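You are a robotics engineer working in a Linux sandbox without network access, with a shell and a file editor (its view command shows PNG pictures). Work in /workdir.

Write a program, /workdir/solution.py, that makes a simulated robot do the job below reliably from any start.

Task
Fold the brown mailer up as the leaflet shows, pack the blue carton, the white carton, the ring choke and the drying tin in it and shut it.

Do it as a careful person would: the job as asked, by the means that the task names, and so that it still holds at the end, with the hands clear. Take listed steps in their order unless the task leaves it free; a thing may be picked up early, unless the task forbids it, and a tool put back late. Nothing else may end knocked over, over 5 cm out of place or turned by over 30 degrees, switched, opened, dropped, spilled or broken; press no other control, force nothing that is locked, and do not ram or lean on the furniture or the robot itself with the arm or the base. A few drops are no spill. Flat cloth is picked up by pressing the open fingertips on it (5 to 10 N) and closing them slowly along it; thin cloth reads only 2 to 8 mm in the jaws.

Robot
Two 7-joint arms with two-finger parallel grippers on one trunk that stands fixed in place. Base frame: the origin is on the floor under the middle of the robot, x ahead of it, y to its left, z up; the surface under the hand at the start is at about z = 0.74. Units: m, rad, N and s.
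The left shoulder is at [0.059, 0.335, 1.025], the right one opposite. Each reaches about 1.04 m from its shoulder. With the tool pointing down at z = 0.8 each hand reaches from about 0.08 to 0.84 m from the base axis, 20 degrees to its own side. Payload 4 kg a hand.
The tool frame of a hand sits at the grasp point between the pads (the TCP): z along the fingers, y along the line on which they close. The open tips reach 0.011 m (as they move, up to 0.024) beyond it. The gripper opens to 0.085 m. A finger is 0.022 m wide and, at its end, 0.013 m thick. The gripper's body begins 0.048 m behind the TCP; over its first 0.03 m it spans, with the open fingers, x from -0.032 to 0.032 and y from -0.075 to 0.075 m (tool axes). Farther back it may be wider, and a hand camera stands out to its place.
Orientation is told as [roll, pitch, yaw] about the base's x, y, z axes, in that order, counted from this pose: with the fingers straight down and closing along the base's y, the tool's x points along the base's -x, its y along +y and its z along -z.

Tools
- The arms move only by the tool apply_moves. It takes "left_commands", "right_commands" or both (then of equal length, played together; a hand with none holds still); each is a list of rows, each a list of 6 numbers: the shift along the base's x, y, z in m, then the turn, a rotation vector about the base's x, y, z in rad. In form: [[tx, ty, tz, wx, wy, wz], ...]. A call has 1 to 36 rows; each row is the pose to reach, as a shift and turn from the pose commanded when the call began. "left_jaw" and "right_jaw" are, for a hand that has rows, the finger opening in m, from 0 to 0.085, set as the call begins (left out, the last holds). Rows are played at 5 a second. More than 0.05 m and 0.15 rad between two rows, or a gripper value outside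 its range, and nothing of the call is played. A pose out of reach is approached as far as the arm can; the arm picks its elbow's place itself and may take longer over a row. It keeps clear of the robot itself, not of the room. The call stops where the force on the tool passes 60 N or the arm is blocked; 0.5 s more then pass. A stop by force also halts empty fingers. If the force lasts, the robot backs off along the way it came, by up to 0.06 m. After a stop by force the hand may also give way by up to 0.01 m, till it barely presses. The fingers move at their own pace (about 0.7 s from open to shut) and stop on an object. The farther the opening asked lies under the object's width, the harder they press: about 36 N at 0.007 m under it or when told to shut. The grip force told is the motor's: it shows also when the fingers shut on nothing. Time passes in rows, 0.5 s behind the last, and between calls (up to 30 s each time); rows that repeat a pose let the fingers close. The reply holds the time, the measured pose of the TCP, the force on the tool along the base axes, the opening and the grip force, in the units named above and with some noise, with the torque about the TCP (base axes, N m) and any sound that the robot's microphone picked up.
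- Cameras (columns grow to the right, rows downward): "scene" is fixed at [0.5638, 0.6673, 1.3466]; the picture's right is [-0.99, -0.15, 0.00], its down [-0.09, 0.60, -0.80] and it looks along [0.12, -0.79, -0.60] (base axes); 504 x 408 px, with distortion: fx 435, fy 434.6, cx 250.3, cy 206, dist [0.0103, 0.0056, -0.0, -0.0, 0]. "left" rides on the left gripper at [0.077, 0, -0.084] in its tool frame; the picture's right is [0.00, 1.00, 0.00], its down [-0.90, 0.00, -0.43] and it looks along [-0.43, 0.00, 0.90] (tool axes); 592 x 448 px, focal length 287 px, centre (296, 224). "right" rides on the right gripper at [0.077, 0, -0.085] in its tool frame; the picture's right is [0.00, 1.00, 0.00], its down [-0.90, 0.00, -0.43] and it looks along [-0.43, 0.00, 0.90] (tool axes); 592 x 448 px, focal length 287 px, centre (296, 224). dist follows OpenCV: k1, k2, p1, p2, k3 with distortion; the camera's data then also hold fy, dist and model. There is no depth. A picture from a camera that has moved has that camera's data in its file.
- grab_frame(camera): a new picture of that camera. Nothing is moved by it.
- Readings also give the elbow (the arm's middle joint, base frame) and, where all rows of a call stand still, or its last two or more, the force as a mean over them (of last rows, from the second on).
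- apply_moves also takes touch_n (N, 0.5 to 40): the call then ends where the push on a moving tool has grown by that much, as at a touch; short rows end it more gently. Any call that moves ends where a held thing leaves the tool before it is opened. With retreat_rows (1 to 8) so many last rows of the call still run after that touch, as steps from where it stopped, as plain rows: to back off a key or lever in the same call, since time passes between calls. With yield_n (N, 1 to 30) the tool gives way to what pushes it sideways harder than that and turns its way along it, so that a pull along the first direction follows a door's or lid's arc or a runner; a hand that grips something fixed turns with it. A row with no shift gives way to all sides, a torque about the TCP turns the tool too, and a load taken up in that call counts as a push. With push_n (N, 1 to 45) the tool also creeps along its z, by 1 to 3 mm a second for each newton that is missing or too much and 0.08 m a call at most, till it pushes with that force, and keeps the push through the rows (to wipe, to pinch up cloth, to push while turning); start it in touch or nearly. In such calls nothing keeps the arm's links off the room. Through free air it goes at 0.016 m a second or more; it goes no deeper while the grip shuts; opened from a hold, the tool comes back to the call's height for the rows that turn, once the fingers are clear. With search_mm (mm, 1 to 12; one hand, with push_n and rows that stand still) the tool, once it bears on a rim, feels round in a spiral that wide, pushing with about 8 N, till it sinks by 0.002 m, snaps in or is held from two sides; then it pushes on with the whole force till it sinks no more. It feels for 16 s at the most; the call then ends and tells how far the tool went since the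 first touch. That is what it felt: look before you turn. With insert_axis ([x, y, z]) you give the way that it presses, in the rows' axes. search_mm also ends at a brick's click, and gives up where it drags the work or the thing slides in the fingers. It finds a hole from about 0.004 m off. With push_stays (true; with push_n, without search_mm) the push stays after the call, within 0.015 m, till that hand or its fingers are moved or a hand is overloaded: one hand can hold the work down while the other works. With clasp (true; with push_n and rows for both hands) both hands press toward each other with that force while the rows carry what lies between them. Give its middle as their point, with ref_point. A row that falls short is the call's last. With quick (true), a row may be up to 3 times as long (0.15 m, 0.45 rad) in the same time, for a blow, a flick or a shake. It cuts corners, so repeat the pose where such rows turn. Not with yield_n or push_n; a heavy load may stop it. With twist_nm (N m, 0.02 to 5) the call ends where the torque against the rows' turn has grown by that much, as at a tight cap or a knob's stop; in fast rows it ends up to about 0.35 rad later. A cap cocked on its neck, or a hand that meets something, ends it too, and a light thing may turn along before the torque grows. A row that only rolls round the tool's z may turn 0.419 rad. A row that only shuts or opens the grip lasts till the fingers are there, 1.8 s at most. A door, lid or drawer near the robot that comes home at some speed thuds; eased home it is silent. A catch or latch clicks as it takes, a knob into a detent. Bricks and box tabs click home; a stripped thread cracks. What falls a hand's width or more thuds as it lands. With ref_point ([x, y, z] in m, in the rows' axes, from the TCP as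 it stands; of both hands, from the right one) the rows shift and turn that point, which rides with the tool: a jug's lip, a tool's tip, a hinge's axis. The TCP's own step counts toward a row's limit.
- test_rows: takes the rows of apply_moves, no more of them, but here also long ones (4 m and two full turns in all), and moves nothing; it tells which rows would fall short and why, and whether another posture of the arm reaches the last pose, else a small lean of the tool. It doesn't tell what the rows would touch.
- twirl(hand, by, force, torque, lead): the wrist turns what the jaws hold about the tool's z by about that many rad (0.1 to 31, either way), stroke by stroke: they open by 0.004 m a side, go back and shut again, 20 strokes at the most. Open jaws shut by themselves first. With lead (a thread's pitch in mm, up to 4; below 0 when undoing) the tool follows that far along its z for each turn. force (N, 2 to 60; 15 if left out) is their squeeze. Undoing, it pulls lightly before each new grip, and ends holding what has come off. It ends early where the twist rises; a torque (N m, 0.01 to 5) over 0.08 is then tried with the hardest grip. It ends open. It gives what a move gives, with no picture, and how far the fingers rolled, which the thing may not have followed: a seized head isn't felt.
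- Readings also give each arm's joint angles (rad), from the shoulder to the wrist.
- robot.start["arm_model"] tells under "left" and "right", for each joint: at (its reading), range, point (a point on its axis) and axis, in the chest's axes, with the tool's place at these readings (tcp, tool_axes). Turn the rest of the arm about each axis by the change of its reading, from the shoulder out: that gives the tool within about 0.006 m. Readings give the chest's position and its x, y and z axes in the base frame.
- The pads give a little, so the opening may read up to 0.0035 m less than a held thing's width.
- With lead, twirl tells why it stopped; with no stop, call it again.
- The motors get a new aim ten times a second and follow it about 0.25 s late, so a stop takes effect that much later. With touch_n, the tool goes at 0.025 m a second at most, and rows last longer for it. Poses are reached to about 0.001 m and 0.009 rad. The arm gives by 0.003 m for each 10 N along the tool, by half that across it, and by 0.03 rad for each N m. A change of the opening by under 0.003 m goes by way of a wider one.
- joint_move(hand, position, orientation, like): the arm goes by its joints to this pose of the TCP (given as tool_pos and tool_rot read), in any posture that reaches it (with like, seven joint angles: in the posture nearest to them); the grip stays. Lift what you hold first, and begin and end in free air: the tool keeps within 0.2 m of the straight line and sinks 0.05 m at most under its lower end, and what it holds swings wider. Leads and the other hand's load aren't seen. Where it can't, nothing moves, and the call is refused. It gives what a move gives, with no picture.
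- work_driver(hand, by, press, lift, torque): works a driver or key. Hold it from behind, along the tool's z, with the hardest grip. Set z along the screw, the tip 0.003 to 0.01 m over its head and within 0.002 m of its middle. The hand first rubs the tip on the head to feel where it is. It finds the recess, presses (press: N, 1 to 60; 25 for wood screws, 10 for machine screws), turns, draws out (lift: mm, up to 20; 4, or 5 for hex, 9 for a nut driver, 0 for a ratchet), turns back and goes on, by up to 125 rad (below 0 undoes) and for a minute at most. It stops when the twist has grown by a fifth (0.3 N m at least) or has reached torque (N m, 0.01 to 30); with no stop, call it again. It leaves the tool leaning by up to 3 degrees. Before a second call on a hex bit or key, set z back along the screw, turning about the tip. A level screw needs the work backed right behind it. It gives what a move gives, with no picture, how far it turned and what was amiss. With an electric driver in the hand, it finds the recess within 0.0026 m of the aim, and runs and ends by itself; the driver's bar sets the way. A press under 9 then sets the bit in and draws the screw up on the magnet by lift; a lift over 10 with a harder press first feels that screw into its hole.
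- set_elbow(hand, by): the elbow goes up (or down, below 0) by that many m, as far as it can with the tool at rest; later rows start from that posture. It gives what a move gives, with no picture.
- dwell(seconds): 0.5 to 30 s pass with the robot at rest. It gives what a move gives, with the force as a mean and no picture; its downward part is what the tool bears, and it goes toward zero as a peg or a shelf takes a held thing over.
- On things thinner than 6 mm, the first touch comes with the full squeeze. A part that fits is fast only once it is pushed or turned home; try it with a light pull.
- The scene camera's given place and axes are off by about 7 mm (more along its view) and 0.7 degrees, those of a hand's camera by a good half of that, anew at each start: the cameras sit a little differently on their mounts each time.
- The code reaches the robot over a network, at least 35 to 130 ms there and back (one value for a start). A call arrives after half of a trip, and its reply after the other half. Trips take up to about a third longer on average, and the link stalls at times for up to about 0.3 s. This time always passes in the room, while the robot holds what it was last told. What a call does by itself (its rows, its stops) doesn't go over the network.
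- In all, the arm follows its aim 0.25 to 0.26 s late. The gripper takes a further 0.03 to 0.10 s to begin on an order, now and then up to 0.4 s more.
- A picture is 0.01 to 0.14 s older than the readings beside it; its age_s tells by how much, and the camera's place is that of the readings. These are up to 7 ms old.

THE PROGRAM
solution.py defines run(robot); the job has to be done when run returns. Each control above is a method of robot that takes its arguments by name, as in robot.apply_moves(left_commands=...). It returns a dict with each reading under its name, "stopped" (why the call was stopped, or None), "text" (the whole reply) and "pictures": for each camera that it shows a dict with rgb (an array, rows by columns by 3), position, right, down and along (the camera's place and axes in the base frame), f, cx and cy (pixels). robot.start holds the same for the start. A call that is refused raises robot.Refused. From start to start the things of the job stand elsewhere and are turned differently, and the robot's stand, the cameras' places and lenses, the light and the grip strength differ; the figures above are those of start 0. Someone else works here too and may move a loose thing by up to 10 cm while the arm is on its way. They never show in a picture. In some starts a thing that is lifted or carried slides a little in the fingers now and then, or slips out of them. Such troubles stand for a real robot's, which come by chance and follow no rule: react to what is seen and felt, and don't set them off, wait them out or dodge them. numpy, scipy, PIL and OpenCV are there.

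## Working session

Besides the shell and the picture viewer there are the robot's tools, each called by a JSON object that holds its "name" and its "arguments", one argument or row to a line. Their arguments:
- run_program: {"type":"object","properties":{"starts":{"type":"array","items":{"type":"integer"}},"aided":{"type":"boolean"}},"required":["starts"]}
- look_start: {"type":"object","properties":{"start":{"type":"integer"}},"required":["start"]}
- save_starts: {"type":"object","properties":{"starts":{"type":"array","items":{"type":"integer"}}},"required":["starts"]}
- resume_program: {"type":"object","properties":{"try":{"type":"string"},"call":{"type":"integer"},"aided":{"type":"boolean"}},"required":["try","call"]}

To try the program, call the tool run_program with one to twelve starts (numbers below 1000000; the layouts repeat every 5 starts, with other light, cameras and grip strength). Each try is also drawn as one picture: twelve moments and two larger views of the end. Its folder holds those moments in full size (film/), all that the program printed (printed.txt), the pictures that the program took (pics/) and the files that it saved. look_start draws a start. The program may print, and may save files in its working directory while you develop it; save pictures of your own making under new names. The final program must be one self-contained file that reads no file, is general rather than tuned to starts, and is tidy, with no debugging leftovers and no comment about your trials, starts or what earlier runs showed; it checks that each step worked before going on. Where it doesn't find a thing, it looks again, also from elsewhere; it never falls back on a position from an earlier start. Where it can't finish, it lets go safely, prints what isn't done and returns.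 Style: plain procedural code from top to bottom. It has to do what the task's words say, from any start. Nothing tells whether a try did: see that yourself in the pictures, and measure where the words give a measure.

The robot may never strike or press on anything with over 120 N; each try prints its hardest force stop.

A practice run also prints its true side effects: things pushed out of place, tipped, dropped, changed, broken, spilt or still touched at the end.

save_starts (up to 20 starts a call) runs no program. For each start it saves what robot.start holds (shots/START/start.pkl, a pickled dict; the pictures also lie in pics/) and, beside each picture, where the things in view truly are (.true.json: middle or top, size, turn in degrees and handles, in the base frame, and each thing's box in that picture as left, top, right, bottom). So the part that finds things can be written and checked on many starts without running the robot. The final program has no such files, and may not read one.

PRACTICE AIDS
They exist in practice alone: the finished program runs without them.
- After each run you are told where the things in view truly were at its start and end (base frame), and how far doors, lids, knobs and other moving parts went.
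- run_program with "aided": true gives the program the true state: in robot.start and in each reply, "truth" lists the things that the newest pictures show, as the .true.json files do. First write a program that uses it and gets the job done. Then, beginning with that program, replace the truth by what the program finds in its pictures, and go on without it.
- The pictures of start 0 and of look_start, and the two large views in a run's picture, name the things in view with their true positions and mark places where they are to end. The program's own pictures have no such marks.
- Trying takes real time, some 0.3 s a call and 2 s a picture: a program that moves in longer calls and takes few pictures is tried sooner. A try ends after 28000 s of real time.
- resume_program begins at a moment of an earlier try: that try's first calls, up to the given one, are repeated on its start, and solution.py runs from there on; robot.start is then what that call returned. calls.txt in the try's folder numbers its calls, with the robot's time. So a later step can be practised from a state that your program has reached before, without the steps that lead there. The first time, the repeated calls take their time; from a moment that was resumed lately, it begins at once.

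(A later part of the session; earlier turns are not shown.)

{"name": "run_program", "arguments": {
  "starts": [74,75,76,77,78,79,80,81,82,83],
  "aided": true
}}

```text
start 74: the program ran to its end; ended at 1231 s after 581 calls; force stops 0; side effects: none; picture: runs/053_start74/film.png
truly, at the start (base frame, m): brown mailer middle [0.623, -0.051, 0.741], turned -75.0 degrees; blue carton middle [0.657, -0.328, 0.751], turned -86.0 degrees; brown mailer inside top [0.627, -0.05, 0.743], turned -75.0 degrees; white carton middle [0.665, 0.294, 0.751], turned -85.0 degrees; ring choke middle [0.595, 0.332, 0.75], turned -82.0 degrees; drying tin middle [0.754, -0.322, 0.75], turned -123.0 degrees; brown mailer right front ear middle [0.572, -0.191, 0.741], turned to -0.0 degrees (shut 90.0, open 0.0); brown mailer front wall middle [0.538, -0.074, 0.741], turned to 0.0 degrees (shut 90.0, open 0.0); brown mailer right outer wall middle [0.657, -0.174, 0.741], turned to -0.0 degrees (shut 90.0, open 0.0); brown mailer right wall top middle [0.666, -0.205, 0.741], turned to 0.0 degrees (shut 90.0, open 0.0); brown mailer right inner wall middle [0.674, -0.235, 0.741], turned to 0.0 degrees (shut 90.0, open 0.0); brown mailer right back ear middle [0.739, -0.144, 0.741], turned to 0.0 degrees (shut 90.0, open 0.0); brown mailer left inner wall middle [0.572, 0.134, 0.741], turned to 0.0 degrees (shut 90.0, open 0.0); brown mailer left front ear middle [0.507, 0.043, 0.741], turned to -0.0 degrees (shut 90.0, open 0.0); brown mailer left wall top middle [0.58, 0.103, 0.741], turned to 0.0 degrees (shut 90.0, open 0.0); brown mailer back wall middle [0.708, -0.027, 0.741], turned to -0.0 degrees (shut 90.0, open 0.0)
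truly, at the end (base frame, m): brown mailer right wall top middle [0.561, -0.107, 0.799], turned to 92.4 degrees (shut 90.0, open 0.0); brown mailer left wall top middle [0.566, 0.084, 0.799], turned to 91.4 degrees (shut 90.0, open 0.0); brown mailer right outer wall middle [0.561, -0.11, 0.771], turned to 89.5 degrees (shut 90.0, open 0.0); brown mailer left outer wall middle [0.566, 0.087, 0.771], turned to 89.5 degrees (shut 90.0, open 0.0); brown mailer right lid wing middle [0.561, -0.098, 0.776], turned to 90.2 degrees (shut 90.0, open 0.0); brown mailer right inner wall middle [0.561, -0.103, 0.771], turned to 86.9 degrees (shut 90.0, open 0.0); brown mailer left lid wing middle [0.566, 0.076, 0.776], turned to 89.0 degrees (shut 90.0, open 0.0); brown mailer lid middle [0.564, -0.011, 0.797], turned to 91.0 degrees (shut 90.0, open 0.0); brown mailer back wall middle [0.622, -0.013, 0.771], turned to 91.3 degrees (shut 90.0, open 0.0); brown mailer tuck flap middle [0.507, -0.01, 0.769], turned to 88.6 degrees (shut 90.0, open 0.0); brown mailer front wall middle [0.503, -0.01, 0.77], turned to 87.7 degrees (shut 90.0, open 0.0)
truly, parts that move: brown mailer right front ear turns from 90 (shut) to 0 (open) degrees: -0 at the start, -0 to 156.2 on the way, 89.5 at the end; brown mailer front wall turns from 90 (shut) to 0 (open) degrees: 0 at the start, -3.8 to 121.7 on the way, 87.7 at the end; brown mailer right outer wall turns from 90 (shut) to 0 (open) degrees: -0 at the start, -0 to 90.5 on the way, 89.5 at the end; brown mailer right wall top turns from 90 (shut) to 0 (open) degrees: 0 at the start, 0 to 99 on the way, 92.4 at the end; brown mailer right inner wall turns from 90 (shut) to 0 (open) degrees: 0 at the start, 0 to 99.6 on the way, 86.9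 at the end; brown mailer right back ear turns from 90 (shut) to 0 (open) degrees: 0 at the start, -1 to 153.2 on the way, 89.5 at the end; brown mailer left inner wall turns from 90 (shut) to 0 (open) degrees: 0 at the start, 0 to 100.1 on the way, 87.9 at the end; brown mailer left front ear turns from 90 (shut) to 0 (open) degrees: -0 at the start, -0 to 158.7 on the way, 89.5 at the end
Trying to pack the blue carton: (stood).
Trying to pack the blue carton: the blue carton slipped out of the fingers.
Trying to pack the blue carton: the fingers missed the blue carton.
Trying to pack the white carton: (dropped).
Trying to pack the white carton: (dropped).
Trying to pack the ring choke: (stood).
Trying to pack the ring choke: (dropped).
Trying to pack the drying tin: (stood).
Trying to pack the drying tin: the drying tin slipped out of the fingers.
The mailer is folded, packed and shut.

start 75: the program ran to its end; ended at 1153 s after 552 calls; force stops 0; side effects: none; picture: runs/053_start75/film.png
truly, at the start (base frame, m): brown mailer middle [0.61, -0.042, 0.741], turned -94.0 degrees; blue carton middle [0.639, -0.344, 0.751], turned -59.0 degrees; brown mailer inside top [0.614, -0.042, 0.743], turned -94.0 degrees; white carton middle [0.701, 0.284, 0.751], turned -94.0 degrees; ring choke middle [0.54, 0.217, 0.75], turned -106.0 degrees; drying tin middle [0.724, -0.274, 0.75], turned -81.0 degrees; brown mailer right front ear middle [0.514, -0.156, 0.741], turned to -0.0 degrees (shut 90.0, open 0.0); brown mailer right wall top middle [0.598, -0.201, 0.741], turned to 0.0 degrees (shut 90.0, open 0.0); brown mailer right outer wall middle [0.6, -0.169, 0.741], turned to -0.0 degrees (shut 90.0, open 0.0); brown mailer right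 inner wall middle [0.596, -0.233, 0.741], turned to 0.0 degrees (shut 90.0, open 0.0); brown mailer front wall middle [0.522, -0.035, 0.741], turned to 0.0 degrees (shut 90.0, open 0.0); brown mailer right back ear middle [0.687, -0.169, 0.741], turned to 0.0 degrees (shut 90.0, open 0.0); brown mailer left front ear middle [0.532, 0.085, 0.741], turned to -0.0 degrees (shut 90.0, open 0.0); brown mailer back wall middle [0.698, -0.048, 0.741], turned to -0.0 degrees (shut 90.0, open 0.0); brown mailer left wall top middle [0.621, 0.118, 0.741], turned to 0.0 degrees (shut 90.0, open 0.0); brown mailer left outer wall middle [0.619, 0.085, 0.741], turned to -0.0 degrees (shut 90.0, open 0.0)
truly, at the end (base frame, m): brown mailer right wall top middle [0.551, -0.102, 0.799], turned to 91.9 degrees (shut 90.0, open 0.0); brown mailer left wall top middle [0.555, 0.089, 0.799], turned to 93.5 degrees (shut 90.0, open 0.0); brown mailer left outer wall middle [0.555, 0.092, 0.771], turned to 89.5 degrees (shut 90.0, open 0.0); brown mailer right outer wall middle [0.551, -0.105, 0.771], turned to 89.5 degrees (shut 90.0, open 0.0); brown mailer left lid wing middle [0.555, 0.081, 0.776], turned to 88.9 degrees (shut 90.0, open 0.0); brown mailer right lid wing middle [0.551, -0.094, 0.776], turned to 88.9 degrees (shut 90.0, open 0.0); brown mailer left inner wall middle [0.555, 0.085, 0.771], turned to 85.8 degrees (shut 90.0, open 0.0); brown mailer lid middle [0.553, -0.006, 0.797], turned to 91.0 degrees (shut 90.0, open 0.0); brown mailer back wall middle [0.611, -0.008, 0.771], turned to 91.3 degrees (shut 90.0, open 0.0); brown mailer tuck flap middle [0.497, -0.005, 0.769], turned to 88.5 degrees (shut 90.0, open 0.0); brown mailer front wall middle [0.493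, -0.005, 0.77], turned to 87.8 degrees (shut 90.0, open 0.0)
truly, parts that move: brown mailer right front ear turns from 90 (shut) to 0 (open) degrees: -0 at the start, -0 to 153.5 on the way, 89.5 at the end; brown mailer right wall top turns from 90 (shut) to 0 (open) degrees: 0 at the start, -0.1 to 99.2 on the way, 91.9 at the end; brown mailer right outer wall turns from 90 (shut) to 0 (open) degrees: -0 at the start, -0 to 90.5 on the way, 89.5 at the end; brown mailer right inner wall turns from 90 (shut) to 0 (open) degrees: 0 at the start, 0 to 110 on the way, 87.3 at the end; brown mailer front wall turns from 90 (shut) to 0 (open) degrees: 0 at the start, -3.6 to 119.6 on the way, 87.8 at the end; brown mailer right back ear turns from 90 (shut) to 0 (open) degrees: 0 at the start, -1.1 to 155.8 on the way, 89.5 at the end; brown mailer left front ear turns from 90 (shut) to 0 (open) degrees: -0 at the start, -0 to 158.3 on the way, 89.5 at the end; brown mailer back wall turns from 90 (shut) to 0 (open) degrees: -0 at the start, -0.7 to 136.5 on the way, 91.3 at the end
Trying to pack the blue carton: (stood).
Trying to pack the blue carton: (dropped).
Trying to pack the white carton: (stood).
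Trying to pack the ring choke: (stood).
Trying to pack the ring choke: (dropped).
Trying to pack the drying tin: (stood).
Trying to pack the drying tin: the drying tin slipped out of the fingers.
The mailer is folded, packed and shut.

start 76: the program ran to its end; ended at 1223 s after 571 calls; force stops 0; side effects: none; picture: runs/053_start76/film.png
truly, at the start (base frame, m): brown mailer middle [0.608, -0.044, 0.741], turned -81.0 degrees; blue carton middle [0.581, -0.362, 0.751], turned -110.0 degrees; brown mailer inside top [0.612, -0.043, 0.743], turned -81.0 degrees; white carton middle [0.77, 0.188, 0.751], turned -76.0 degrees; ring choke middle [0.559, 0.285, 0.75], turned -83.0 degrees; drying tin middle [0.793, -0.295, 0.75], turned -68.0 degrees; brown mailer left inner wall middle [0.576, 0.145, 0.741], turned to 0.0 degrees (shut 90.0, open 0.0); brown mailer left wall top middle [0.582, 0.114, 0.741], turned to 0.0 degrees (shut 90.0, open 0.0); brown mailer right inner wall middle [0.639, -0.233, 0.741], turned to 0.0 degrees (shut 90.0, open 0.0); brown mailer right front ear middle [0.542, -0.178, 0.741], turned to -0.0 degrees (shut 90.0, open 0.0); brown mailer right wall top middle [0.634, -0.202, 0.741], turned to 0.0 degrees (shut 90.0, open 0.0); brown mailer left front ear middle [0.502, 0.061, 0.741], turned to -0.0 degrees (shut 90.0, open 0.0); brown mailer left outer wall middle [0.587, 0.082, 0.741], turned to -0.0 degrees (shut 90.0, open 0.0); brown mailer right outer wall middle [0.629, -0.17, 0.741], turned to -0.0 degrees (shut 90.0, open 0.0); brown mailer left back ear middle [0.673, 0.09, 0.741], turned to 0.0 degrees (shut 90.0, open 0.0); brown mailer right back ear middle [0.713, -0.149, 0.741],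 turned to 0.0 degrees (shut 90.0, open 0.0)
truly, at the end (base frame, m): brown mailer middle [0.555, 0.001, 0.741], turned -90.0 degrees; blue carton middle [0.561, -0.054, 0.754], turned 4.0 degrees; brown mailer inside top [0.559, 0.001, 0.743], turned -90.0 degrees; white carton middle [0.559, 0.058, 0.754], turned 2.0 degrees; ring choke middle [0.543, 0.08, 0.783], turned 14.0 degrees; drying tin middle [0.599, -0.232, 0.757], turned 133.0 degrees; brown mailer right lid wing middle [0.619, -0.108, 0.858], turned to 0.0 degrees (shut 90.0, open 0.0); brown mailer left lid wing middle [0.619, 0.109, 0.858], turned to 0.7 degrees (shut 90.0, open 0.0); brown mailer right wall top middle [0.555, -0.094, 0.799], turned to 93.2 degrees (shut 90.0, open 0.0); brown mailer left wall top middle [0.555, 0.096, 0.799], turned to 92.7 degrees (shut 90.0, open 0.0); brown mailer right outer wall middle [0.555, -0.098, 0.771], turned to 89.5 degrees (shut 90.0, open 0.0); brown mailer left outer wall middle [0.555, 0.099, 0.771], turned to 89.5 degrees (shut 90.0, open 0.0); brown mailer right back ear middle [0.589, -0.094, 0.77], turned to 89.5 degrees (shut 90.0, open 0.0); brown mailer right inner wall middle [0.555, -0.091, 0.771], turned to 86.1 degrees (shut 90.0, open 0.0); brown mailer left back ear middle [0.589, 0.096, 0.77], turned to 89.5 degrees (shut 90.0, open 0.0); brown mailer left inner wall middle [0.555, 0.092, 0.771], turned to 86.6 degrees (shut 90.0, open 0.0)
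truly, parts that move: brown mailer left inner wall turns from 90 (shut) to 0 (open) degrees: 0 at the start, 0 to 107.1 on the way, 86.6 at the end; brown mailer left wall top turns from 90 (shut) to 0 (open) degrees: 0 at the start, -0.2 to 98.7 on the way, 92.7 at the end; brown mailer right inner wall turns from 90 (shut) to 0 (open) degrees: 0 at the start, -0.1 to 109.9 on the way, 86.1 at the end; brown mailer right front ear turns from 90 (shut) to 0 (open) degrees: -0 at the start, -0 to 156.4 on the way, 89.5 at the end; brown mailer right wall top turns from 90 (shut) to 0 (open) degrees: 0 at the start, 0 to 99.1 on the way, 93.2 at the end; brown mailer left front ear turns from 90 (shut) to 0 (open) degrees: -0 at the start, -0 to 160.5 on the way, 89.5 at the end; brown mailer left outer wall turns from 90 (shut) to 0 (open) degrees: -0 at the start, -0 to 90.5 on the way, 89.5 at the end; brown mailer right outer wall turns from 90 (shut) to 0 (open) degrees: -0 at the start, -0 to 90.5 on the way, 89.5 at the end
Trying to fold up the back wall: the fingers missed the ring choke.
Trying to pack the blue carton: (stood).
Trying to pack the white carton: (dropped).
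Trying to pack the white carton: (dropped).
Trying to pack the ring choke: (stood).
Trying to pack the ring choke: (dropped).
Trying to pack the drying tin: (stood).
Trying to pack the drying tin: the drying tin does not lie as it did.
Trying to pack the drying tin: the drying tin does not lie as it did.
Trying to pack the drying tin: the drying tin does not lie as it did.
Trying to pack the drying tin: the drying tin does not lie as it did.
Trying to pack the drying tin: the drying tin does not lie as it did.
Trying to pack the drying tin: the drying tin does not lie as it did.
Trying to pack the drying tin: the drying tin does not lie as it did.
Not done: pack the drying tin, fold in the right wing, fold in the left wing, shut the lid.

start 77: the program ran to its end; ended at 777 s after 362 calls; force stops 0; side effects: none; picture: runs/053_start77/film.png
truly, at the start (base frame, m): brown mailer middle [0.602, 0.003, 0.741], turned -96.0 degrees; blue carton middle [0.609, -0.319, 0.751], turned -85.0 degrees; brown mailer inside top [0.606, 0.003, 0.743], turned -96.0 degrees; white carton middle [0.649, 0.29, 0.751], turned -58.0 degrees; ring choke middle [0.727, 0.218, 0.75], turned -57.0 degrees; drying tin middle [0.731, -0.297, 0.75], turned -84.0 degrees; brown mailer left front ear middle [0.529, 0.133, 0.741], turned to -0.0 degrees (shut 90.0, open 0.0); brown mailer right front ear middle [0.503, -0.108, 0.741], turned to -0.0 degrees (shut 90.0, open 0.0); brown mailer left inner wall middle [0.623, 0.194, 0.741], turned to 0.0 degrees (shut 90.0, open 0.0); brown mailer left wall top middle [0.62, 0.162, 0.741], turned to 0.0 degrees (shut 90.0, open 0.0); brown mailer left outer wall middle [0.616, 0.13, 0.741], turned to -0.0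 degrees (shut 90.0, open 0.0); brown mailer right inner wall middle [0.581, -0.187, 0.741], turned to 0.0 degrees (shut 90.0, open 0.0); brown mailer right wall top middle [0.585, -0.156, 0.741], turned to 0.0 degrees (shut 90.0, open 0.0); brown mailer right outer wall middle [0.588, -0.124, 0.741], turned to -0.0 degrees (shut 90.0, open 0.0); brown mailer front wall middle [0.515, 0.013, 0.741], turned to 0.0 degrees (shut 90.0, open 0.0); brown mailer left back ear middle [0.702, 0.114, 0.741], turned to 0.0 degrees (shut 90.0, open 0.0)
truly, at the end (base frame, m): brown mailer middle [0.556, -0.003, 0.741], turned -89.0 degrees; blue carton middle [0.561, -0.058, 0.754], turned 0.0 degrees; brown mailer inside top [0.56, -0.003, 0.743], turned -89.0 degrees; white carton middle [0.56, 0.048, 0.754], turned 1.0 degrees; ring choke middle [0.547, 0.119, 0.759], turned 135.0 degrees; drying tin middle [0.731, -0.297, 0.75], turned -84.0 degrees; brown mailer right lid wing middle [0.622, -0.111, 0.858], turned to 0.0 degrees (shut 90.0, open 0.0); brown mailer left lid wing middle [0.619, 0.106, 0.858], turned to 0.7 degrees (shut 90.0, open 0.0); brown mailer right wall top middle [0.558, -0.099, 0.799], turned to 93.1 degrees (shut 90.0, open 0.0); brown mailer left wall top middle [0.555, 0.092, 0.799], turned to 93.6 degrees (shut 90.0, open 0.0); brown mailer right outer wall middle [0.558, -0.102, 0.771], turned to 89.5 degrees (shut 90.0, open 0.0); brown mailer left outer wall middle [0.555, 0.095, 0.771], turned to 89.5 degrees (shut 90.0, open 0.0); brown mailer right back ear middle [0.592, -0.098, 0.77], turned to 89.5 degrees (shut 90.0, open 0.0); brown mailer right inner wall middle [0.558, -0.095, 0.771], turned to 86.2 degrees (shut 90.0, open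 0.0); brown mailer left back ear middle [0.589, 0.092, 0.77], turned to 89.5 degrees (shut 90.0, open 0.0); brown mailer left inner wall middle [0.555, 0.088, 0.771], turned to 85.6 degrees (shut 90.0, open 0.0)
truly, parts that move: brown mailer left front ear turns from 90 (shut) to 0 (open) degrees: -0 at the start, -0 to 156.5 on the way, 89.5 at the end; brown mailer right front ear turns from 90 (shut) to 0 (open) degrees: -0 at the start, -0 to 158.1 on the way, 89.5 at the end; brown mailer left inner wall turns from 90 (shut) to 0 (open) degrees: 0 at the start, 0 to 99.7 on the way, 85.6 at the end; brown mailer left wall top turns from 90 (shut) to 0 (open) degrees: 0 at the start, -0.1 to 98.9 on the way, 93.6 at the end; brown mailer left outer wall turns from 90 (shut) to 0 (open) degrees: -0 at the start, -0 to 90.5 on the way, 89.5 at the end; brown mailer right inner wall turns from 90 (shut) to 0 (open) degrees: 0 at the start, 0 to 108.6 on the way, 86.2 at the end; brown mailer right wall top turns from 90 (shut) to 0 (open) degrees: 0 at the start, -0.1 to 98.9 on the way, 93.1 at the end; brown mailer right outer wall turns from 90 (shut) to 0 (open) degrees: -0 at the start, -0 to 90.5 on the way, 89.5 at the end
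Trying to pack the white carton: (stood).
Trying to pack the white carton: (dropped).
Trying to pack the ring choke: (dropped).
Trying to pack the ring choke: no hand can get at the ring choke.
Trying to pack the ring choke: no hand can get at the ring choke.
Trying to pack the ring choke: no hand can get at the ring choke.
Trying to pack the ring choke: no hand can get at the ring choke.
Trying to pack the ring choke: no hand can get at the ring choke.
Trying to pack the ring choke: no hand can get at the ring choke.
Trying to pack the ring choke: no hand can get at the ring choke.
Not done: pack the ring choke, pack the drying tin, fold in the right wing, fold in the left wing, shut the li

start 78: the program ran to its end; ended at 1174 s after 555 calls; force stops 0; side effects: none; picture: runs/053_start78/film.png
truly, at the start (base frame, m): brown mailer middle [0.608, 0.032, 0.741], turned -82.0 degrees; blue carton middle [0.524, -0.219, 0.751], turned -78.0 degrees; brown mailer inside top [0.612, 0.033, 0.743], turned -82.0 degrees; white carton middle [0.835, 0.248, 0.751], turned -58.0 degrees; ring choke middle [0.612, 0.37, 0.75], turned -106.0 degrees; drying tin middle [0.772, -0.231, 0.75], turned -69.0 degrees; brown mailer right front ear middle [0.538, -0.099, 0.741], turned to -0.0 degrees (shut 90.0, open 0.0); brown mailer left front ear middle [0.505, 0.14, 0.741], turned to -0.0 degrees (shut 90.0, open 0.0); brown mailer left inner wall middle [0.582, 0.222, 0.741], turned to 0.0 degrees (shut 90.0, open 0.0); brown mailer left wall top middle [0.586, 0.191, 0.741], turned to 0.0 degrees (shut 90.0, open 0.0); brown mailer right inner wall middle [0.634, -0.158, 0.741], turned to 0.0 degrees (shut 90.0, open 0.0); brown mailer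 left outer wall middle [0.59, 0.159, 0.741], turned to -0.0 degrees (shut 90.0, open 0.0); brown mailer right wall top middle [0.629, -0.126, 0.741], turned to 0.0 degrees (shut 90.0, open 0.0); brown mailer right outer wall middle [0.625, -0.094, 0.741], turned to -0.0 degrees (shut 90.0, open 0.0); brown mailer left back ear middle [0.677, 0.164, 0.741], turned to 0.0 degrees (shut 90.0, open 0.0); brown mailer front wall middle [0.521, 0.02, 0.741], turned to 0.0 degrees (shut 90.0, open 0.0)
truly, at the end (base frame, m): brown mailer left wall top middle [0.561, 0.101, 0.799], turned to 93.0 degrees (shut 90.0, open 0.0); brown mailer right wall top middle [0.561, -0.089, 0.799], turned to 92.2 degrees (shut 90.0, open 0.0); brown mailer left outer wall middle [0.561, 0.104, 0.771], turned to 89.5 degrees (shut 90.0, open 0.0); brown mailer right outer wall middle [0.561, -0.093, 0.771], turned to 89.5 degrees (shut 90.0, open 0.0); brown mailer left lid wing middle [0.561, 0.093, 0.776], turned to 89.3 degrees (shut 90.0, open 0.0); brown mailer right lid wing middle [0.561, -0.081, 0.776], turned to 89.4 degrees (shut 90.0, open 0.0); brown mailer lid middle [0.561, 0.006, 0.797], turned to 91.0 degrees (shut 90.0, open 0.0); brown mailer back wall middle [0.619, 0.006, 0.771], turned to 91.3 degrees (shut 90.0, open 0.0); brown mailer tuck flap middle [0.505, 0.006, 0.769], turned to 88.6 degrees (shut 90.0, open 0.0); brown mailer front wall middle [0.501, 0.006, 0.77], turned to 87.9 degrees (shut 90.0, open 0.0)
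truly, parts that move: brown mailer right front ear turns from 90 (shut) to 0 (open) degrees: -0 at the start, -0 to 155.6 on the way, 89.5 at the end; brown mailer left front ear turns from 90 (shut) to 0 (open) degrees: -0 at the start, -0 to 157.2 on the way, 89.5 at the end; brown mailer left inner wall turns from 90 (shut) to 0 (open) degrees: 0 at the start, 0 to 109.1 on the way, 86.3 at the end; brown mailer left wall top turns from 90 (shut) to 0 (open) degrees: 0 at the start, 0 to 98.7 on the way, 93 at the end; brown mailer right inner wall turns from 90 (shut) to 0 (open) degrees: 0 at the start, 0 to 109.4 on the way, 87.1 at the end; brown mailer left outer wall turns from 90 (shut) to 0 (open) degrees: -0 at the start, -0.1 to 90.5 on the way, 89.5 at the end; brown mailer right wall top turns from 90 (shut) to 0 (open) degrees: 0 at the start, -0.1 to 99 on the way, 92.2 at the end; brown mailer right outer wall turns from 90 (shut) to 0 (open) degrees: -0 at the start, -0 to 90.5 on the way, 89.5 at the end
Trying to pack the blue carton: (dropped).
Trying to pack the blue carton: the fingers missed the blue carton.
Trying to pack the blue carton: a finger met something on its way to the blue carton.
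Trying to pack the white carton: (stood).
Trying to pack the white carton: (dropped).
Trying to pack the ring choke: (stood).
Trying to pack the ring choke: (dropped).
Trying to pack the drying tin: (stood).
The mailer is folded, packed and shut.

start 79: the program ran to its end; ended at 1052 s after 482 calls; force stops 0; side effects: none; picture: runs/053_start79/film.png
truly, at the start (base frame, m): brown mailer middle [0.623, -0.051, 0.741], turned -75.0 degrees; blue carton middle [0.657, -0.328, 0.751], turned -86.0 degrees; brown mailer inside top [0.627, -0.05, 0.743], turned -75.0 degrees; white carton middle [0.665, 0.294, 0.751], turned -85.0 degrees; ring choke middle [0.595, 0.332, 0.75], turned -82.0 degrees; drying tin middle [0.754, -0.322, 0.75], turned -123.0 degrees; brown mailer left inner wall middle [0.572, 0.134, 0.741], turned to 0.0 degrees (shut 90.0, open 0.0); brown mailer left wall top middle [0.58, 0.103, 0.741], turned to 0.0 degrees (shut 90.0, open 0.0); brown mailer right front ear middle [0.572, -0.191, 0.741], turned to -0.0 degrees (shut 90.0, open 0.0); brown mailer front wall middle [0.538, -0.074, 0.741], turned to 0.0 degrees (shut 90.0, open 0.0); brown mailer left outer wall middle [0.589, 0.072, 0.741], turned to -0.0 degrees (shut 90.0, open 0.0); brown mailer left front ear middle [0.507, 0.043, 0.741], turned to -0.0 degrees (shut 90.0, open 0.0); brown mailer right outer wall middle [0.657, -0.174, 0.741], turned to -0.0 degrees (shut 90.0, open 0.0); brown mailer right wall top middle [0.666, -0.205, 0.741], turned to 0.0 degrees (shut 90.0, open 0.0); brown mailer right inner wall middle [0.674, -0.235, 0.741], turned to 0.0 degrees (shut 90.0, open 0.0); brown mailer left back ear middle [0.674, 0.089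, 0.741], turned to 0.0 degrees (shut 90.0, open 0.0)
truly, at the end (base frame, m): brown mailer middle [0.556, -0.004, 0.741], turned -90.0 degrees; blue carton middle [0.561, -0.073, 0.754], turned 178.0 degrees; brown mailer inside top [0.56, -0.004, 0.743], turned -90.0 degrees; white carton middle [0.562, 0.054, 0.754], turned 178.0 degrees; ring choke middle [0.531, 0.147, 0.75], turned 130.0 degrees; drying tin middle [0.754, -0.322, 0.75], turned -123.0 degrees; brown mailer left lid wing middle [0.62, 0.105, 0.858], turned to 0.8 degrees (shut 90.0, open 0.0); brown mailer right lid wing middle [0.622, -0.112, 0.858], turned to 0.0 degrees (shut 90.0, open 0.0); brown mailer left wall top middle [0.555, 0.092, 0.799], turned to 93.1 degrees (shut 90.0, open 0.0); brown mailer right wall top middle [0.557, -0.099, 0.799], turned to 92.9 degrees (shut 90.0, open 0.0); brown mailer left outer wall middle [0.555, 0.095, 0.771], turned to 89.5 degrees (shut 90.0, open 0.0); brown mailer right outer wall middle [0.557, -0.102, 0.771], turned to 89.5 degrees (shut 90.0, open 0.0); brown mailer left back ear middle [0.59, 0.092, 0.77], turned to 89.5 degrees (shut 90.0, open 0.0); brown mailer left inner wall middle [0.555, 0.088, 0.771], turned to 86.1 degrees (shut 90.0, open 0.0); brown mailer right inner wall middle [0.557, -0.095, 0.771], turned to 86.4 degrees (shut 90.0, open 0.0); brown mailer left front ear middle [0.522, 0.091, 0.77], turned to 89.5 degrees (shut 90.0, open 0.0)
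truly, parts that move: brown mailer left inner wall turns from 90 (shut) to 0 (open) degrees: 0 at the start, 0 to 108.1 on the way, 86.1 at the end; brown mailer left wall top turns from 90 (shut) to 0 (open) degrees: 0 at the start, -0.2 to 98.5 on the way, 93.1 at the end; brown mailer right front ear turns from 90 (shut) to 0 (open) degrees: -0 at the start, -0 to 159.8 on the way, 89.5 at the end; brown mailer front wall turns from 90 (shut) to 0 (open) degrees: 0 at the start, -3.7 to 121.9 on the way, 88.1 at the end; brown mailer left outer wall turns from 90 (shut) to 0 (open) degrees: -0 at the start, -0 to 90.5 on the way, 89.5 at the end; brown mailer left front ear turns from 90 (shut) to 0 (open) degrees: -0 at the start, -0 to 155.2 on the way, 89.5 at the end; brown mailer right outer wall turns from 90 (shut) to 0 (open) degrees: -0 at the start, -0 to 90.5 on the way, 89.5 at the end; brown mailer right wall top turns from 90 (shut) to 0 (open) degrees: 0 at the start, -0.1 to 99 on the way, 92.9 at the end
Trying to pack the blue carton: (stood).
Trying to pack the blue carton: the fingers missed the blue carton.
Trying to pack the blue carton: (dropped).
Trying to pack the white carton: (stood).
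Trying to pack the ring choke: (dropped).
Trying to pack the ring choke: the ring choke does not lie as it did.
Trying to pack the ring choke: the ring choke does not lie as it did.
Trying to pack the ring choke: the ring choke does not lie as it did.
Trying to pack the ring choke: the ring choke does not lie as it did.
Trying to pack the ring choke: the ring choke does not lie as it did.
Trying to pack the ring choke: the ring choke does not lie as it did.
Trying to pack the ring choke: the ring choke does not lie as it did.
Not done: pack the ring choke, pack the drying tin, fold in the right wing, fold in the left wing, shut the li

start 80: the program ran to its end; ended at 1288 s after 607 calls; force stops 0; side effects: none; picture: runs/053_start80/film.png
truly, at the start (base frame, m): brown mailer middle [0.61, -0.041, 0.741], turned -94.0 degrees; blue carton middle [0.639, -0.344, 0.751], turned -59.0 degrees; brown mailer inside top [0.614, -0.042, 0.743], turned -94.0 degrees; white carton middle [0.7, 0.284, 0.751], turned -94.0 degrees; ring choke middle [0.54, 0.218, 0.75], turned -106.0 degrees; drying tin middle [0.724, -0.274, 0.75], turned -81.0 degrees; brown mailer left front ear middle [0.532, 0.086, 0.741], turned to -0.0 degrees (shut 90.0, open 0.0); brown mailer front wall middle [0.522, -0.035, 0.741], turned to 0.0 degrees (shut 90.0, open 0.0); brown mailer left wall top middle [0.621, 0.118, 0.741], turned to 0.0 degrees (shut 90.0, open 0.0); brown mailer left outer wall middle [0.619, 0.086, 0.741], turned to -0.0 degrees (shut 90.0, open 0.0); brown mailer left inner wall middle [0.623, 0.15, 0.741], turned to 0.0 degrees (shut 90.0, open 0.0); brown mailer left back ear middle [0.705, 0.073, 0.741], turned to 0.0 degrees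 (shut 90.0, open 0.0); brown mailer right front ear middle [0.514, -0.156, 0.741], turned to -0.0 degrees (shut 90.0, open 0.0); brown mailer back wall middle [0.698, -0.048, 0.741], turned to -0.0 degrees (shut 90.0, open 0.0)
truly, at the end (base frame, m): brown mailer left wall top middle [0.56, 0.094, 0.799], turned to 93.1 degrees (shut 90.0, open 0.0); brown mailer right wall top middle [0.554, -0.096, 0.799], turned to 92.2 degrees (shut 90.0, open 0.0); brown mailer left outer wall middle [0.56, 0.098, 0.771], turned to 89.5 degrees (shut 90.0, open 0.0); brown mailer left lid wing middle [0.558, 0.086, 0.782], turned to 89.5 degrees (shut 90.0, open 0.0); brown mailer right lid wing middle [0.552, -0.088, 0.782], turned to 88.8 degrees (shut 90.0, open 0.0); brown mailer right outer wall middle [0.553, -0.099, 0.771], turned to 89.5 degrees (shut 90.0, open 0.0); brown mailer lid middle [0.557, -0.001, 0.803], turned to 84.9 degrees (shut 90.0, open 0.0); brown mailer tuck flap middle [0.5, 0.001, 0.781], turned to 93.8 degrees (shut 90.0, open 0.0); brown mailer back wall middle [0.615, -0.003, 0.771], turned to 91.3 degrees (shut 90.0, open 0.0); brown mailer front wall middle [0.497, 0.001, 0.77], turned to 87.4 degrees (shut 90.0, open 0.0)
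truly, parts that move: brown mailer left front ear turns from 90 (shut) to 0 (open) degrees: -0 at the start, -0 to 162.1 on the way, 89.7 at the end; brown mailer front wall turns from 90 (shut) to 0 (open) degrees: 0 at the start, -3.8 to 123.6 on the way, 87.4 at the end; brown mailer left wall top turns from 90 (shut) to 0 (open) degrees: 0 at the start, -0.1 to 98.8 on the way, 93.1 at the end; brown mailer left outer wall turns from 90 (shut) to 0 (open) degrees: -0 at the start, -0 to 90.4 on the way, 89.5 at the end; brown mailer left inner wall turns from 90 (shut) to 0 (open) degrees: 0 at the start, 0 to 109.6 on the way, 86.2 at the end; brown mailer left back ear turns from 90 (shut) to 0 (open) degrees: 0 at the start, -4.3 to 151 on the way, 89.5 at the end; brown mailer right front ear turns from 90 (shut) to 0 (open) degrees: -0 at the start, -0 to 157.3 on the way, 89.5 at the end; brown mailer back wall turns from 90 (shut) to 0 (open) degrees: -0 at the start, -0.7 to 136.7 on the way, 91.3 at the end
Trying to pack the blue carton: (dropped).
Trying to pack the blue carton: (dropped).
Trying to pack the white carton: (stood).
Trying to pack the white carton: (dropped).
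Trying to pack the ring choke: (stood).
Trying to pack the ring choke: (dropped).
Trying to pack the drying tin: (stood).
Trying to pack the drying tin: the drying tin does not lie as it did.
Trying to pack the drying tin: the drying tin does not lie as it did.
The mailer is folded, packed and shut.

start 81: the program ran to its end; ended at 977 s after 461 calls; force stops 0; side effects: none; picture: runs/053_start81/film.png
truly, at the start (base frame, m): brown mailer middle [0.608, -0.044, 0.741], turned -81.0 degrees; blue carton middle [0.581, -0.362, 0.751], turned -110.0 degrees; brown mailer inside top [0.612, -0.043, 0.743], turned -81.0 degrees; white carton middle [0.77, 0.188, 0.751], turned -76.0 degrees; ring choke middle [0.559, 0.285, 0.75], turned -83.0 degrees; drying tin middle [0.793, -0.295, 0.75], turned -68.0 degrees; brown mailer left inner wall middle [0.576, 0.145, 0.741], turned to 0.0 degrees (shut 90.0, open 0.0); brown mailer left wall top middle [0.582, 0.114, 0.741], turned to 0.0 degrees (shut 90.0, open 0.0); brown mailer left front ear middle [0.502, 0.061, 0.741], turned to -0.0 degrees (shut 90.0, open 0.0); brown mailer left outer wall middle [0.587, 0.082, 0.741], turned to -0.0 degrees (shut 90.0, open 0.0); brown mailer left back ear middle [0.673, 0.09, 0.741], turned to 0.0 degrees (shut 90.0, open 0.0); brown mailer front wall middle [0.521, -0.058, 0.741], turned to 0.0 degrees (shut 90.0, open 0.0); brown mailer left lid wing middle [0.763, 0.092, 0.741], turned to 0.0 degrees (shut 90.0, open 0.0); brown mailer back wall middle [0.695, -0.029, 0.741], turned to -0.0 degrees (shut 90.0, open 0.0); brown mailer right front ear middle [0.542, -0.178, 0.741], turned to -0.0 degrees (shut 90.0, open 0.0); brown mailer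 right inner wall middle [0.639, -0.233, 0.741], turned to 0.0 degrees (shut 90.0, open 0.0)
truly, at the end (base frame, m): brown mailer middle [0.572, -0.007, 0.741], turned -92.0 degrees; blue carton middle [0.577, -0.063, 0.754], turned 3.0 degrees; brown mailer inside top [0.576, -0.008, 0.743], turned -92.0 degrees; white carton middle [0.581, 0.049, 0.754], turned -8.0 degrees; ring choke middle [0.592, 0.239, 0.759], turned 61.0 degrees; drying tin middle [0.793, -0.295, 0.75], turned -68.0 degrees; brown mailer right lid wing middle [0.633, -0.118, 0.858], turned to 0.0 degrees (shut 90.0, open 0.0); brown mailer left wall top middle [0.575, 0.088, 0.799], turned to 93.2 degrees (shut 90.0, open 0.0); brown mailer right wall top middle [0.569, -0.103, 0.799], turned to 93.5 degrees (shut 90.0, open 0.0); brown mailer left outer wall middle [0.575, 0.091, 0.771], turned to 89.5 degrees (shut 90.0, open 0.0); brown mailer right outer wall middle [0.569, -0.106, 0.771], turned to 89.5 degrees (shut 90.0, open 0.0); brown mailer left back ear middle [0.609, 0.087, 0.77], turned to 89.5 degrees (shut 90.0, open 0.0); brown mailer left inner wall middle [0.575, 0.084, 0.771], turned to 86.1 degrees (shut 90.0, open 0.0); brown mailer right inner wall middle [0.569, -0.099, 0.771], turned to 85.8 degrees (shut 90.0, open 0.0); brown mailer left front ear middle [0.541, 0.089, 0.77], turned to 89.5 degrees (shut 90.0, open 0.0); brown mailer tuck flap middle [0.641, -0.01, 0.939], turned to -0.0 degrees (shut 90.0, open 0.0)
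truly, parts that move: brown mailer left inner wall turns from 90 (shut) to 0 (open) degrees: 0 at the start, 0 to 104.7 on the way, 86.1 at the end; brown mailer left wall top turns from 90 (shut) to 0 (open) degrees: 0 at the start, -0.2 to 99.1 on the way, 93.2 at the end; brown mailer left front ear turns from 90 (shut) to 0 (open) degrees: -0 at the start, -0 to 158.4 on the way, 89.5 at the end; brown mailer left outer wall turns from 90 (shut) to 0 (open) degrees: -0 at the start, -0 to 90.4 on the way, 89.5 at the end; brown mailer left back ear turns from 90 (shut) to 0 (open) degrees: 0 at the start, -3.1 to 153.9 on the way, 89.5 at the end; brown mailer front wall turns from 90 (shut) to 0 (open) degrees: 0 at the start, -5.2 to 124.3 on the way, 87.7 at the end; brown mailer left lid wing turns from 90 (shut) to 0 (open) degrees: 0 at the start, -0.1 to 1.1 on the way, 0.8 at the end; brown mailer back wall turns from 90 (shut) to 0 (open) degrees: -0 at the start, -1.5 to 136 on the way, 87.3 at the end
Trying to raise the right wall: the right outer wall stands at -3 degrees.
Trying to pack the white carton: (stood).
Trying to pack the ring choke: (stood).
Trying to pack the ring choke: the ring choke does not lie as it did.
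Trying to pack the ring choke: the ring choke does not lie as it did.
Trying to pack the ring choke: the ring choke does not lie as it did.
Trying to pack the ring choke: the ring choke does not lie as it did.
Trying to pack the ring choke: the ring choke does not lie as it did.
Trying to pack the ring choke: the ring choke does not lie as it did.
Trying to pack the ring choke: the ring choke does not lie as it did.
Not done: pack the ring choke, pack the drying tin, fold in the right wing, fold in the left wing, shut the li

start 82: the program ran to its end; ended at 903 s after 408 calls; force stops 0; side effects: none; picture: runs/053_start82/film.png
truly, at the start (base frame, m): brown mailer middle [0.602, 0.003, 0.741], turned -96.0 degrees; blue carton middle [0.609, -0.319, 0.751], turned -85.0 degrees; brown mailer inside top [0.606, 0.002, 0.743], turned -96.0 degrees; white carton middle [0.649, 0.289, 0.751], turned -58.0 degrees; ring choke middle [0.727, 0.217, 0.75], turned -57.0 degrees; drying tin middle [0.731, -0.298, 0.75], turned -84.0 degrees; brown mailer left front ear middle [0.529, 0.133, 0.741], turned to -0.0 degrees (shut 90.0, open 0.0); brown mailer left inner wall middle [0.623, 0.193, 0.741], turned to 0.0 degrees (shut 90.0, open 0.0); brown mailer left wall top middle [0.62, 0.162, 0.741], turned to 0.0 degrees (shut 90.0, open 0.0); brown mailer right inner wall middle [0.581, -0.188, 0.741], turned to 0.0 degrees (shut 90.0, open 0.0); brown mailer left outer wall middle [0.616, 0.13, 0.741], turned to -0.0 degrees (shut 90.0, open 0.0); brown mailer right wall top middle [0.585, -0.156, 0.741], turned to 0.0 degrees (shut 90.0, open 0.0); brown mailer right front ear middle [0.503, -0.108, 0.741], turned to -0.0 degrees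 (shut 90.0, open 0.0); brown mailer right outer wall middle [0.588, -0.124, 0.741], turned to -0.0 degrees (shut 90.0, open 0.0); brown mailer front wall middle [0.515, 0.012, 0.741], turned to 0.0 degrees (shut 90.0, open 0.0); brown mailer right back ear middle [0.675, -0.127, 0.741], turned to 0.0 degrees (shut 90.0, open 0.0)
truly, at the end (base frame, m): brown mailer middle [0.558, 0.007, 0.741], turned -89.0 degrees; brown mailer right wall top middle [0.559, -0.089, 0.799], turned to 92.0 degrees (shut 90.0, open 0.0); brown mailer left wall top middle [0.557, 0.102, 0.799], turned to 93.3 degrees (shut 90.0, open 0.0); brown mailer right outer wall middle [0.559, -0.092, 0.771], turned to 89.5 degrees (shut 90.0, open 0.0); brown mailer left outer wall middle [0.556, 0.105, 0.771], turned to 89.5 degrees (shut 90.0, open 0.0); brown mailer right lid wing middle [0.559, -0.081, 0.776], turned to 88.9 degrees (shut 90.0, open 0.0); brown mailer left lid wing middle [0.557, 0.094, 0.776], turned to 89.9 degrees (shut 90.0, open 0.0); brown mailer left inner wall middle [0.557, 0.098, 0.771], turned to 86.0 degrees (shut 90.0, open 0.0); brown mailer lid middle [0.558, 0.007, 0.797], turned to 91.0 degrees (shut 90.0, open 0.0); brown mailer back wall middle [0.616, 0.007, 0.771], turned to 91.3 degrees (shut 90.0, open 0.0); brown mailer tuck flap middle [0.501, 0.006, 0.769], turned to 88.5 degrees (shut 90.0, open 0.0); brown mailer front wall middle [0.497, 0.006, 0.77], turned to 87.1 degrees (shut 90.0, open 0.0)
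truly, parts that move: brown mailer left front ear turns from 90 (shut) to 0 (open) degrees: -0 at the start, -0 to 157.6 on the way, 89.5 at the end; brown mailer left inner wall turns from 90 (shut) to 0 (open) degrees: 0 at the start, 0 to 108.3 on the way, 86 at the end; brown mailer left wall top turns from 90 (shut) to 0 (open) degrees: 0 at the start, -0.1 to 99 on the way, 93.3 at the end; brown mailer right inner wall turns from 90 (shut) to 0 (open) degrees: 0 at the start, 0 to 108.7 on the way, 87.3 at the end; brown mailer left outer wall turns from 90 (shut) to 0 (open) degrees: -0 at the start, -0.1 to 90.4 on the way, 89.5 at the end; brown mailer right wall top turns from 90 (shut) to 0 (open) degrees: 0 at the start, -0.1 to 99 on the way, 92 at the end; brown mailer right front ear turns from 90 (shut) to 0 (open) degrees: -0 at the start, -0 to 158.6 on the way, 89.5 at the end; brown mailer right outer wall turns from 90 (shut) to 0 (open) degrees: -0 at the start, -0 to 90.5 on the way, 89.5 at the end
Trying to pack the white carton: (dropped).
Trying to pack the drying tin: (dropped).
The mailer is folded, packed and shut.

start 83: the program ran to its end; ended at 1285 s after 618 calls; force stops 0; side effects: sp choke on the floor; sp tin on the floor; sp choke was dropped, not set down; picture: runs/053_start83/film.png
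truly, at the start (base frame, m): brown mailer middle [0.608, 0.032, 0.741], turned -82.0 degrees; blue carton middle [0.524, -0.219, 0.751], turned -78.0 degrees; brown mailer inside top [0.612, 0.033, 0.743], turned -82.0 degrees; white carton middle [0.835, 0.248, 0.751], turned -58.0 degrees; ring choke middle [0.612, 0.37, 0.75], turned -106.0 degrees; drying tin middle [0.772, -0.231, 0.75], turned -69.0 degrees; brown mailer left inner wall middle [0.582, 0.222, 0.741], turned to 0.0 degrees (shut 90.0, open 0.0); brown mailer right front ear middle [0.538, -0.099, 0.741], turned to -0.0 degrees (shut 90.0, open 0.0); brown mailer left wall top middle [0.586, 0.191, 0.741], turned to 0.0 degrees (shut 90.0, open 0.0); brown mailer right inner wall middle [0.634, -0.158, 0.741], turned to 0.0 degrees (shut 90.0, open 0.0); brown mailer right wall top middle [0.629, -0.126, 0.741], turned to 0.0 degrees (shut 90.0, open 0.0); brown mailer right outer wall middle [0.625, -0.094, 0.741], turned to -0.0 degrees (shut 90.0, open 0.0); brown mailer left outer wall middle [0.59, 0.159, 0.741], turned to -0.0 degrees (shut 90.0, open 0.0); brown mailer left front ear middle [0.505, 0.14, 0.741], turned to -0.0 degrees (shut 90.0, open 0.0); brown mailer left back ear middle [0.677, 0.164, 0.741], turned to 0.0 degrees (shut 90.0, open 0.0); brown mailer front wall middle [0.521, 0.02, 0.741], turned to 0.0 degrees (shut 90.0, open 0.0)
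truly, at the end (base frame, m): brown mailer middle [0.556, 0.001, 0.741], turned -88.0 degrees; blue carton middle [0.565, -0.055, 0.754], turned -176.0 degrees; brown mailer inside top [0.56, 0.001, 0.743], turned -88.0 degrees; white carton middle [0.559, 0.068, 0.754], turned 0.0 degrees; drying tin middle [0.534, -0.565, 0.017], turned -158.0 degrees; brown mailer right lid wing middle [0.624, -0.106, 0.858], turned to 0.0 degrees (shut 90.0, open 0.0); brown mailer left lid wing middle [0.617, 0.111, 0.858], turned to 0.9 degrees (shut 90.0, open 0.0); brown mailer right wall top middle [0.559, -0.094, 0.799], turned to 93.7 degrees (shut 90.0, open 0.0); brown mailer left wall top middle [0.553, 0.096, 0.799], turned to 93.3 degrees (shut 90.0, open 0.0); brown mailer right outer wall middle [0.559, -0.098, 0.771], turned to 89.5 degrees (shut 90.0, open 0.0); brown mailer left outer wall middle [0.553, 0.099, 0.771], turned to 89.5 degrees (shut 90.0, open 0.0); brown mailer left back ear middle [0.587, 0.097, 0.77], turned to 89.5 degrees (shut 90.0, open 0.0); brown mailer right inner wall middle [0.559, -0.091, 0.771], turned to 85.6 degrees (shut 90.0, open 0.0); brown mailer left inner wall middle [0.553, 0.092, 0.771], turned to 86.0 degrees (shut 90.0, open 0.0); brown mailer right front ear middle [0.525, -0.095, 0.77], turned to 89.5 degrees (shut 90.0, open 0.0); brown mailer left front ear middle [0.519, 0.095, 0.77], turned to 89.5 degrees (shut 90.0, open 0.0)
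truly, parts that move: brown mailer left inner wall turns from 90 (shut) to 0 (open) degrees: 0 at the start, 0 to 108.2 on the way, 86 at the end; brown mailer right front ear turns from 90 (shut) to 0 (open) degrees: -0 at the start, -0 to 156.9 on the way, 89.5 at the end; brown mailer left wall top turns from 90 (shut) to 0 (open) degrees: 0 at the start, -0.1 to 98.7 on the way, 93.3 at the end; brown mailer right inner wall turns from 90 (shut) to 0 (open) degrees: 0 at the start, 0 to 106.2 on the way, 85.6 at the end; brown mailer right wall top turns from 90 (shut) to 0 (open) degrees: 0 at the start, -0.1 to 99.1 on the way, 93.7 at the end; brown mailer right outer wall turns from 90 (shut) to 0 (open) degrees: -0 at the start, -0 to 90.5 on the way, 89.5 at the end; brown mailer left outer wall turns from 90 (shut) to 0 (open) degrees: -0 at the start, -0 to 90.5 on the way, 89.5 at the end; brown mailer left front ear turns from 90 (shut) to 0 (open) degrees: -0 at the start, -0 to 158.3 on the way, 89.5 at the end
he blue carton: (stood).
Trying to pack the white carton: (dropped).
Trying to pack the white carton: (dropped).
Trying to pack the ring choke: (dropped).
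Trying to pack the ring choke: the ring choke is not in the box.
Trying to pack the ring choke: no hand can get at the ring choke.
Trying to pack the drying tin: (stood).
Trying to pack the drying tin: the drying tin is nowhere to be seen.
Trying to pack the drying tin: the drying tin is nowhere to be seen.
Trying to pack the drying tin: the drying tin is nowhere to be seen.
Trying to pack the drying tin: the drying tin is nowhere to be seen.
Trying to pack the drying tin: the drying tin is nowhere to be seen.
Trying to pack the drying tin: the drying tin is nowhere to be seen.
Trying to pack the drying tin: the drying tin is nowhere to be seen.
Not done: pack the drying tin, fold in the right wing, fold in the left wing, shut the lid.
```

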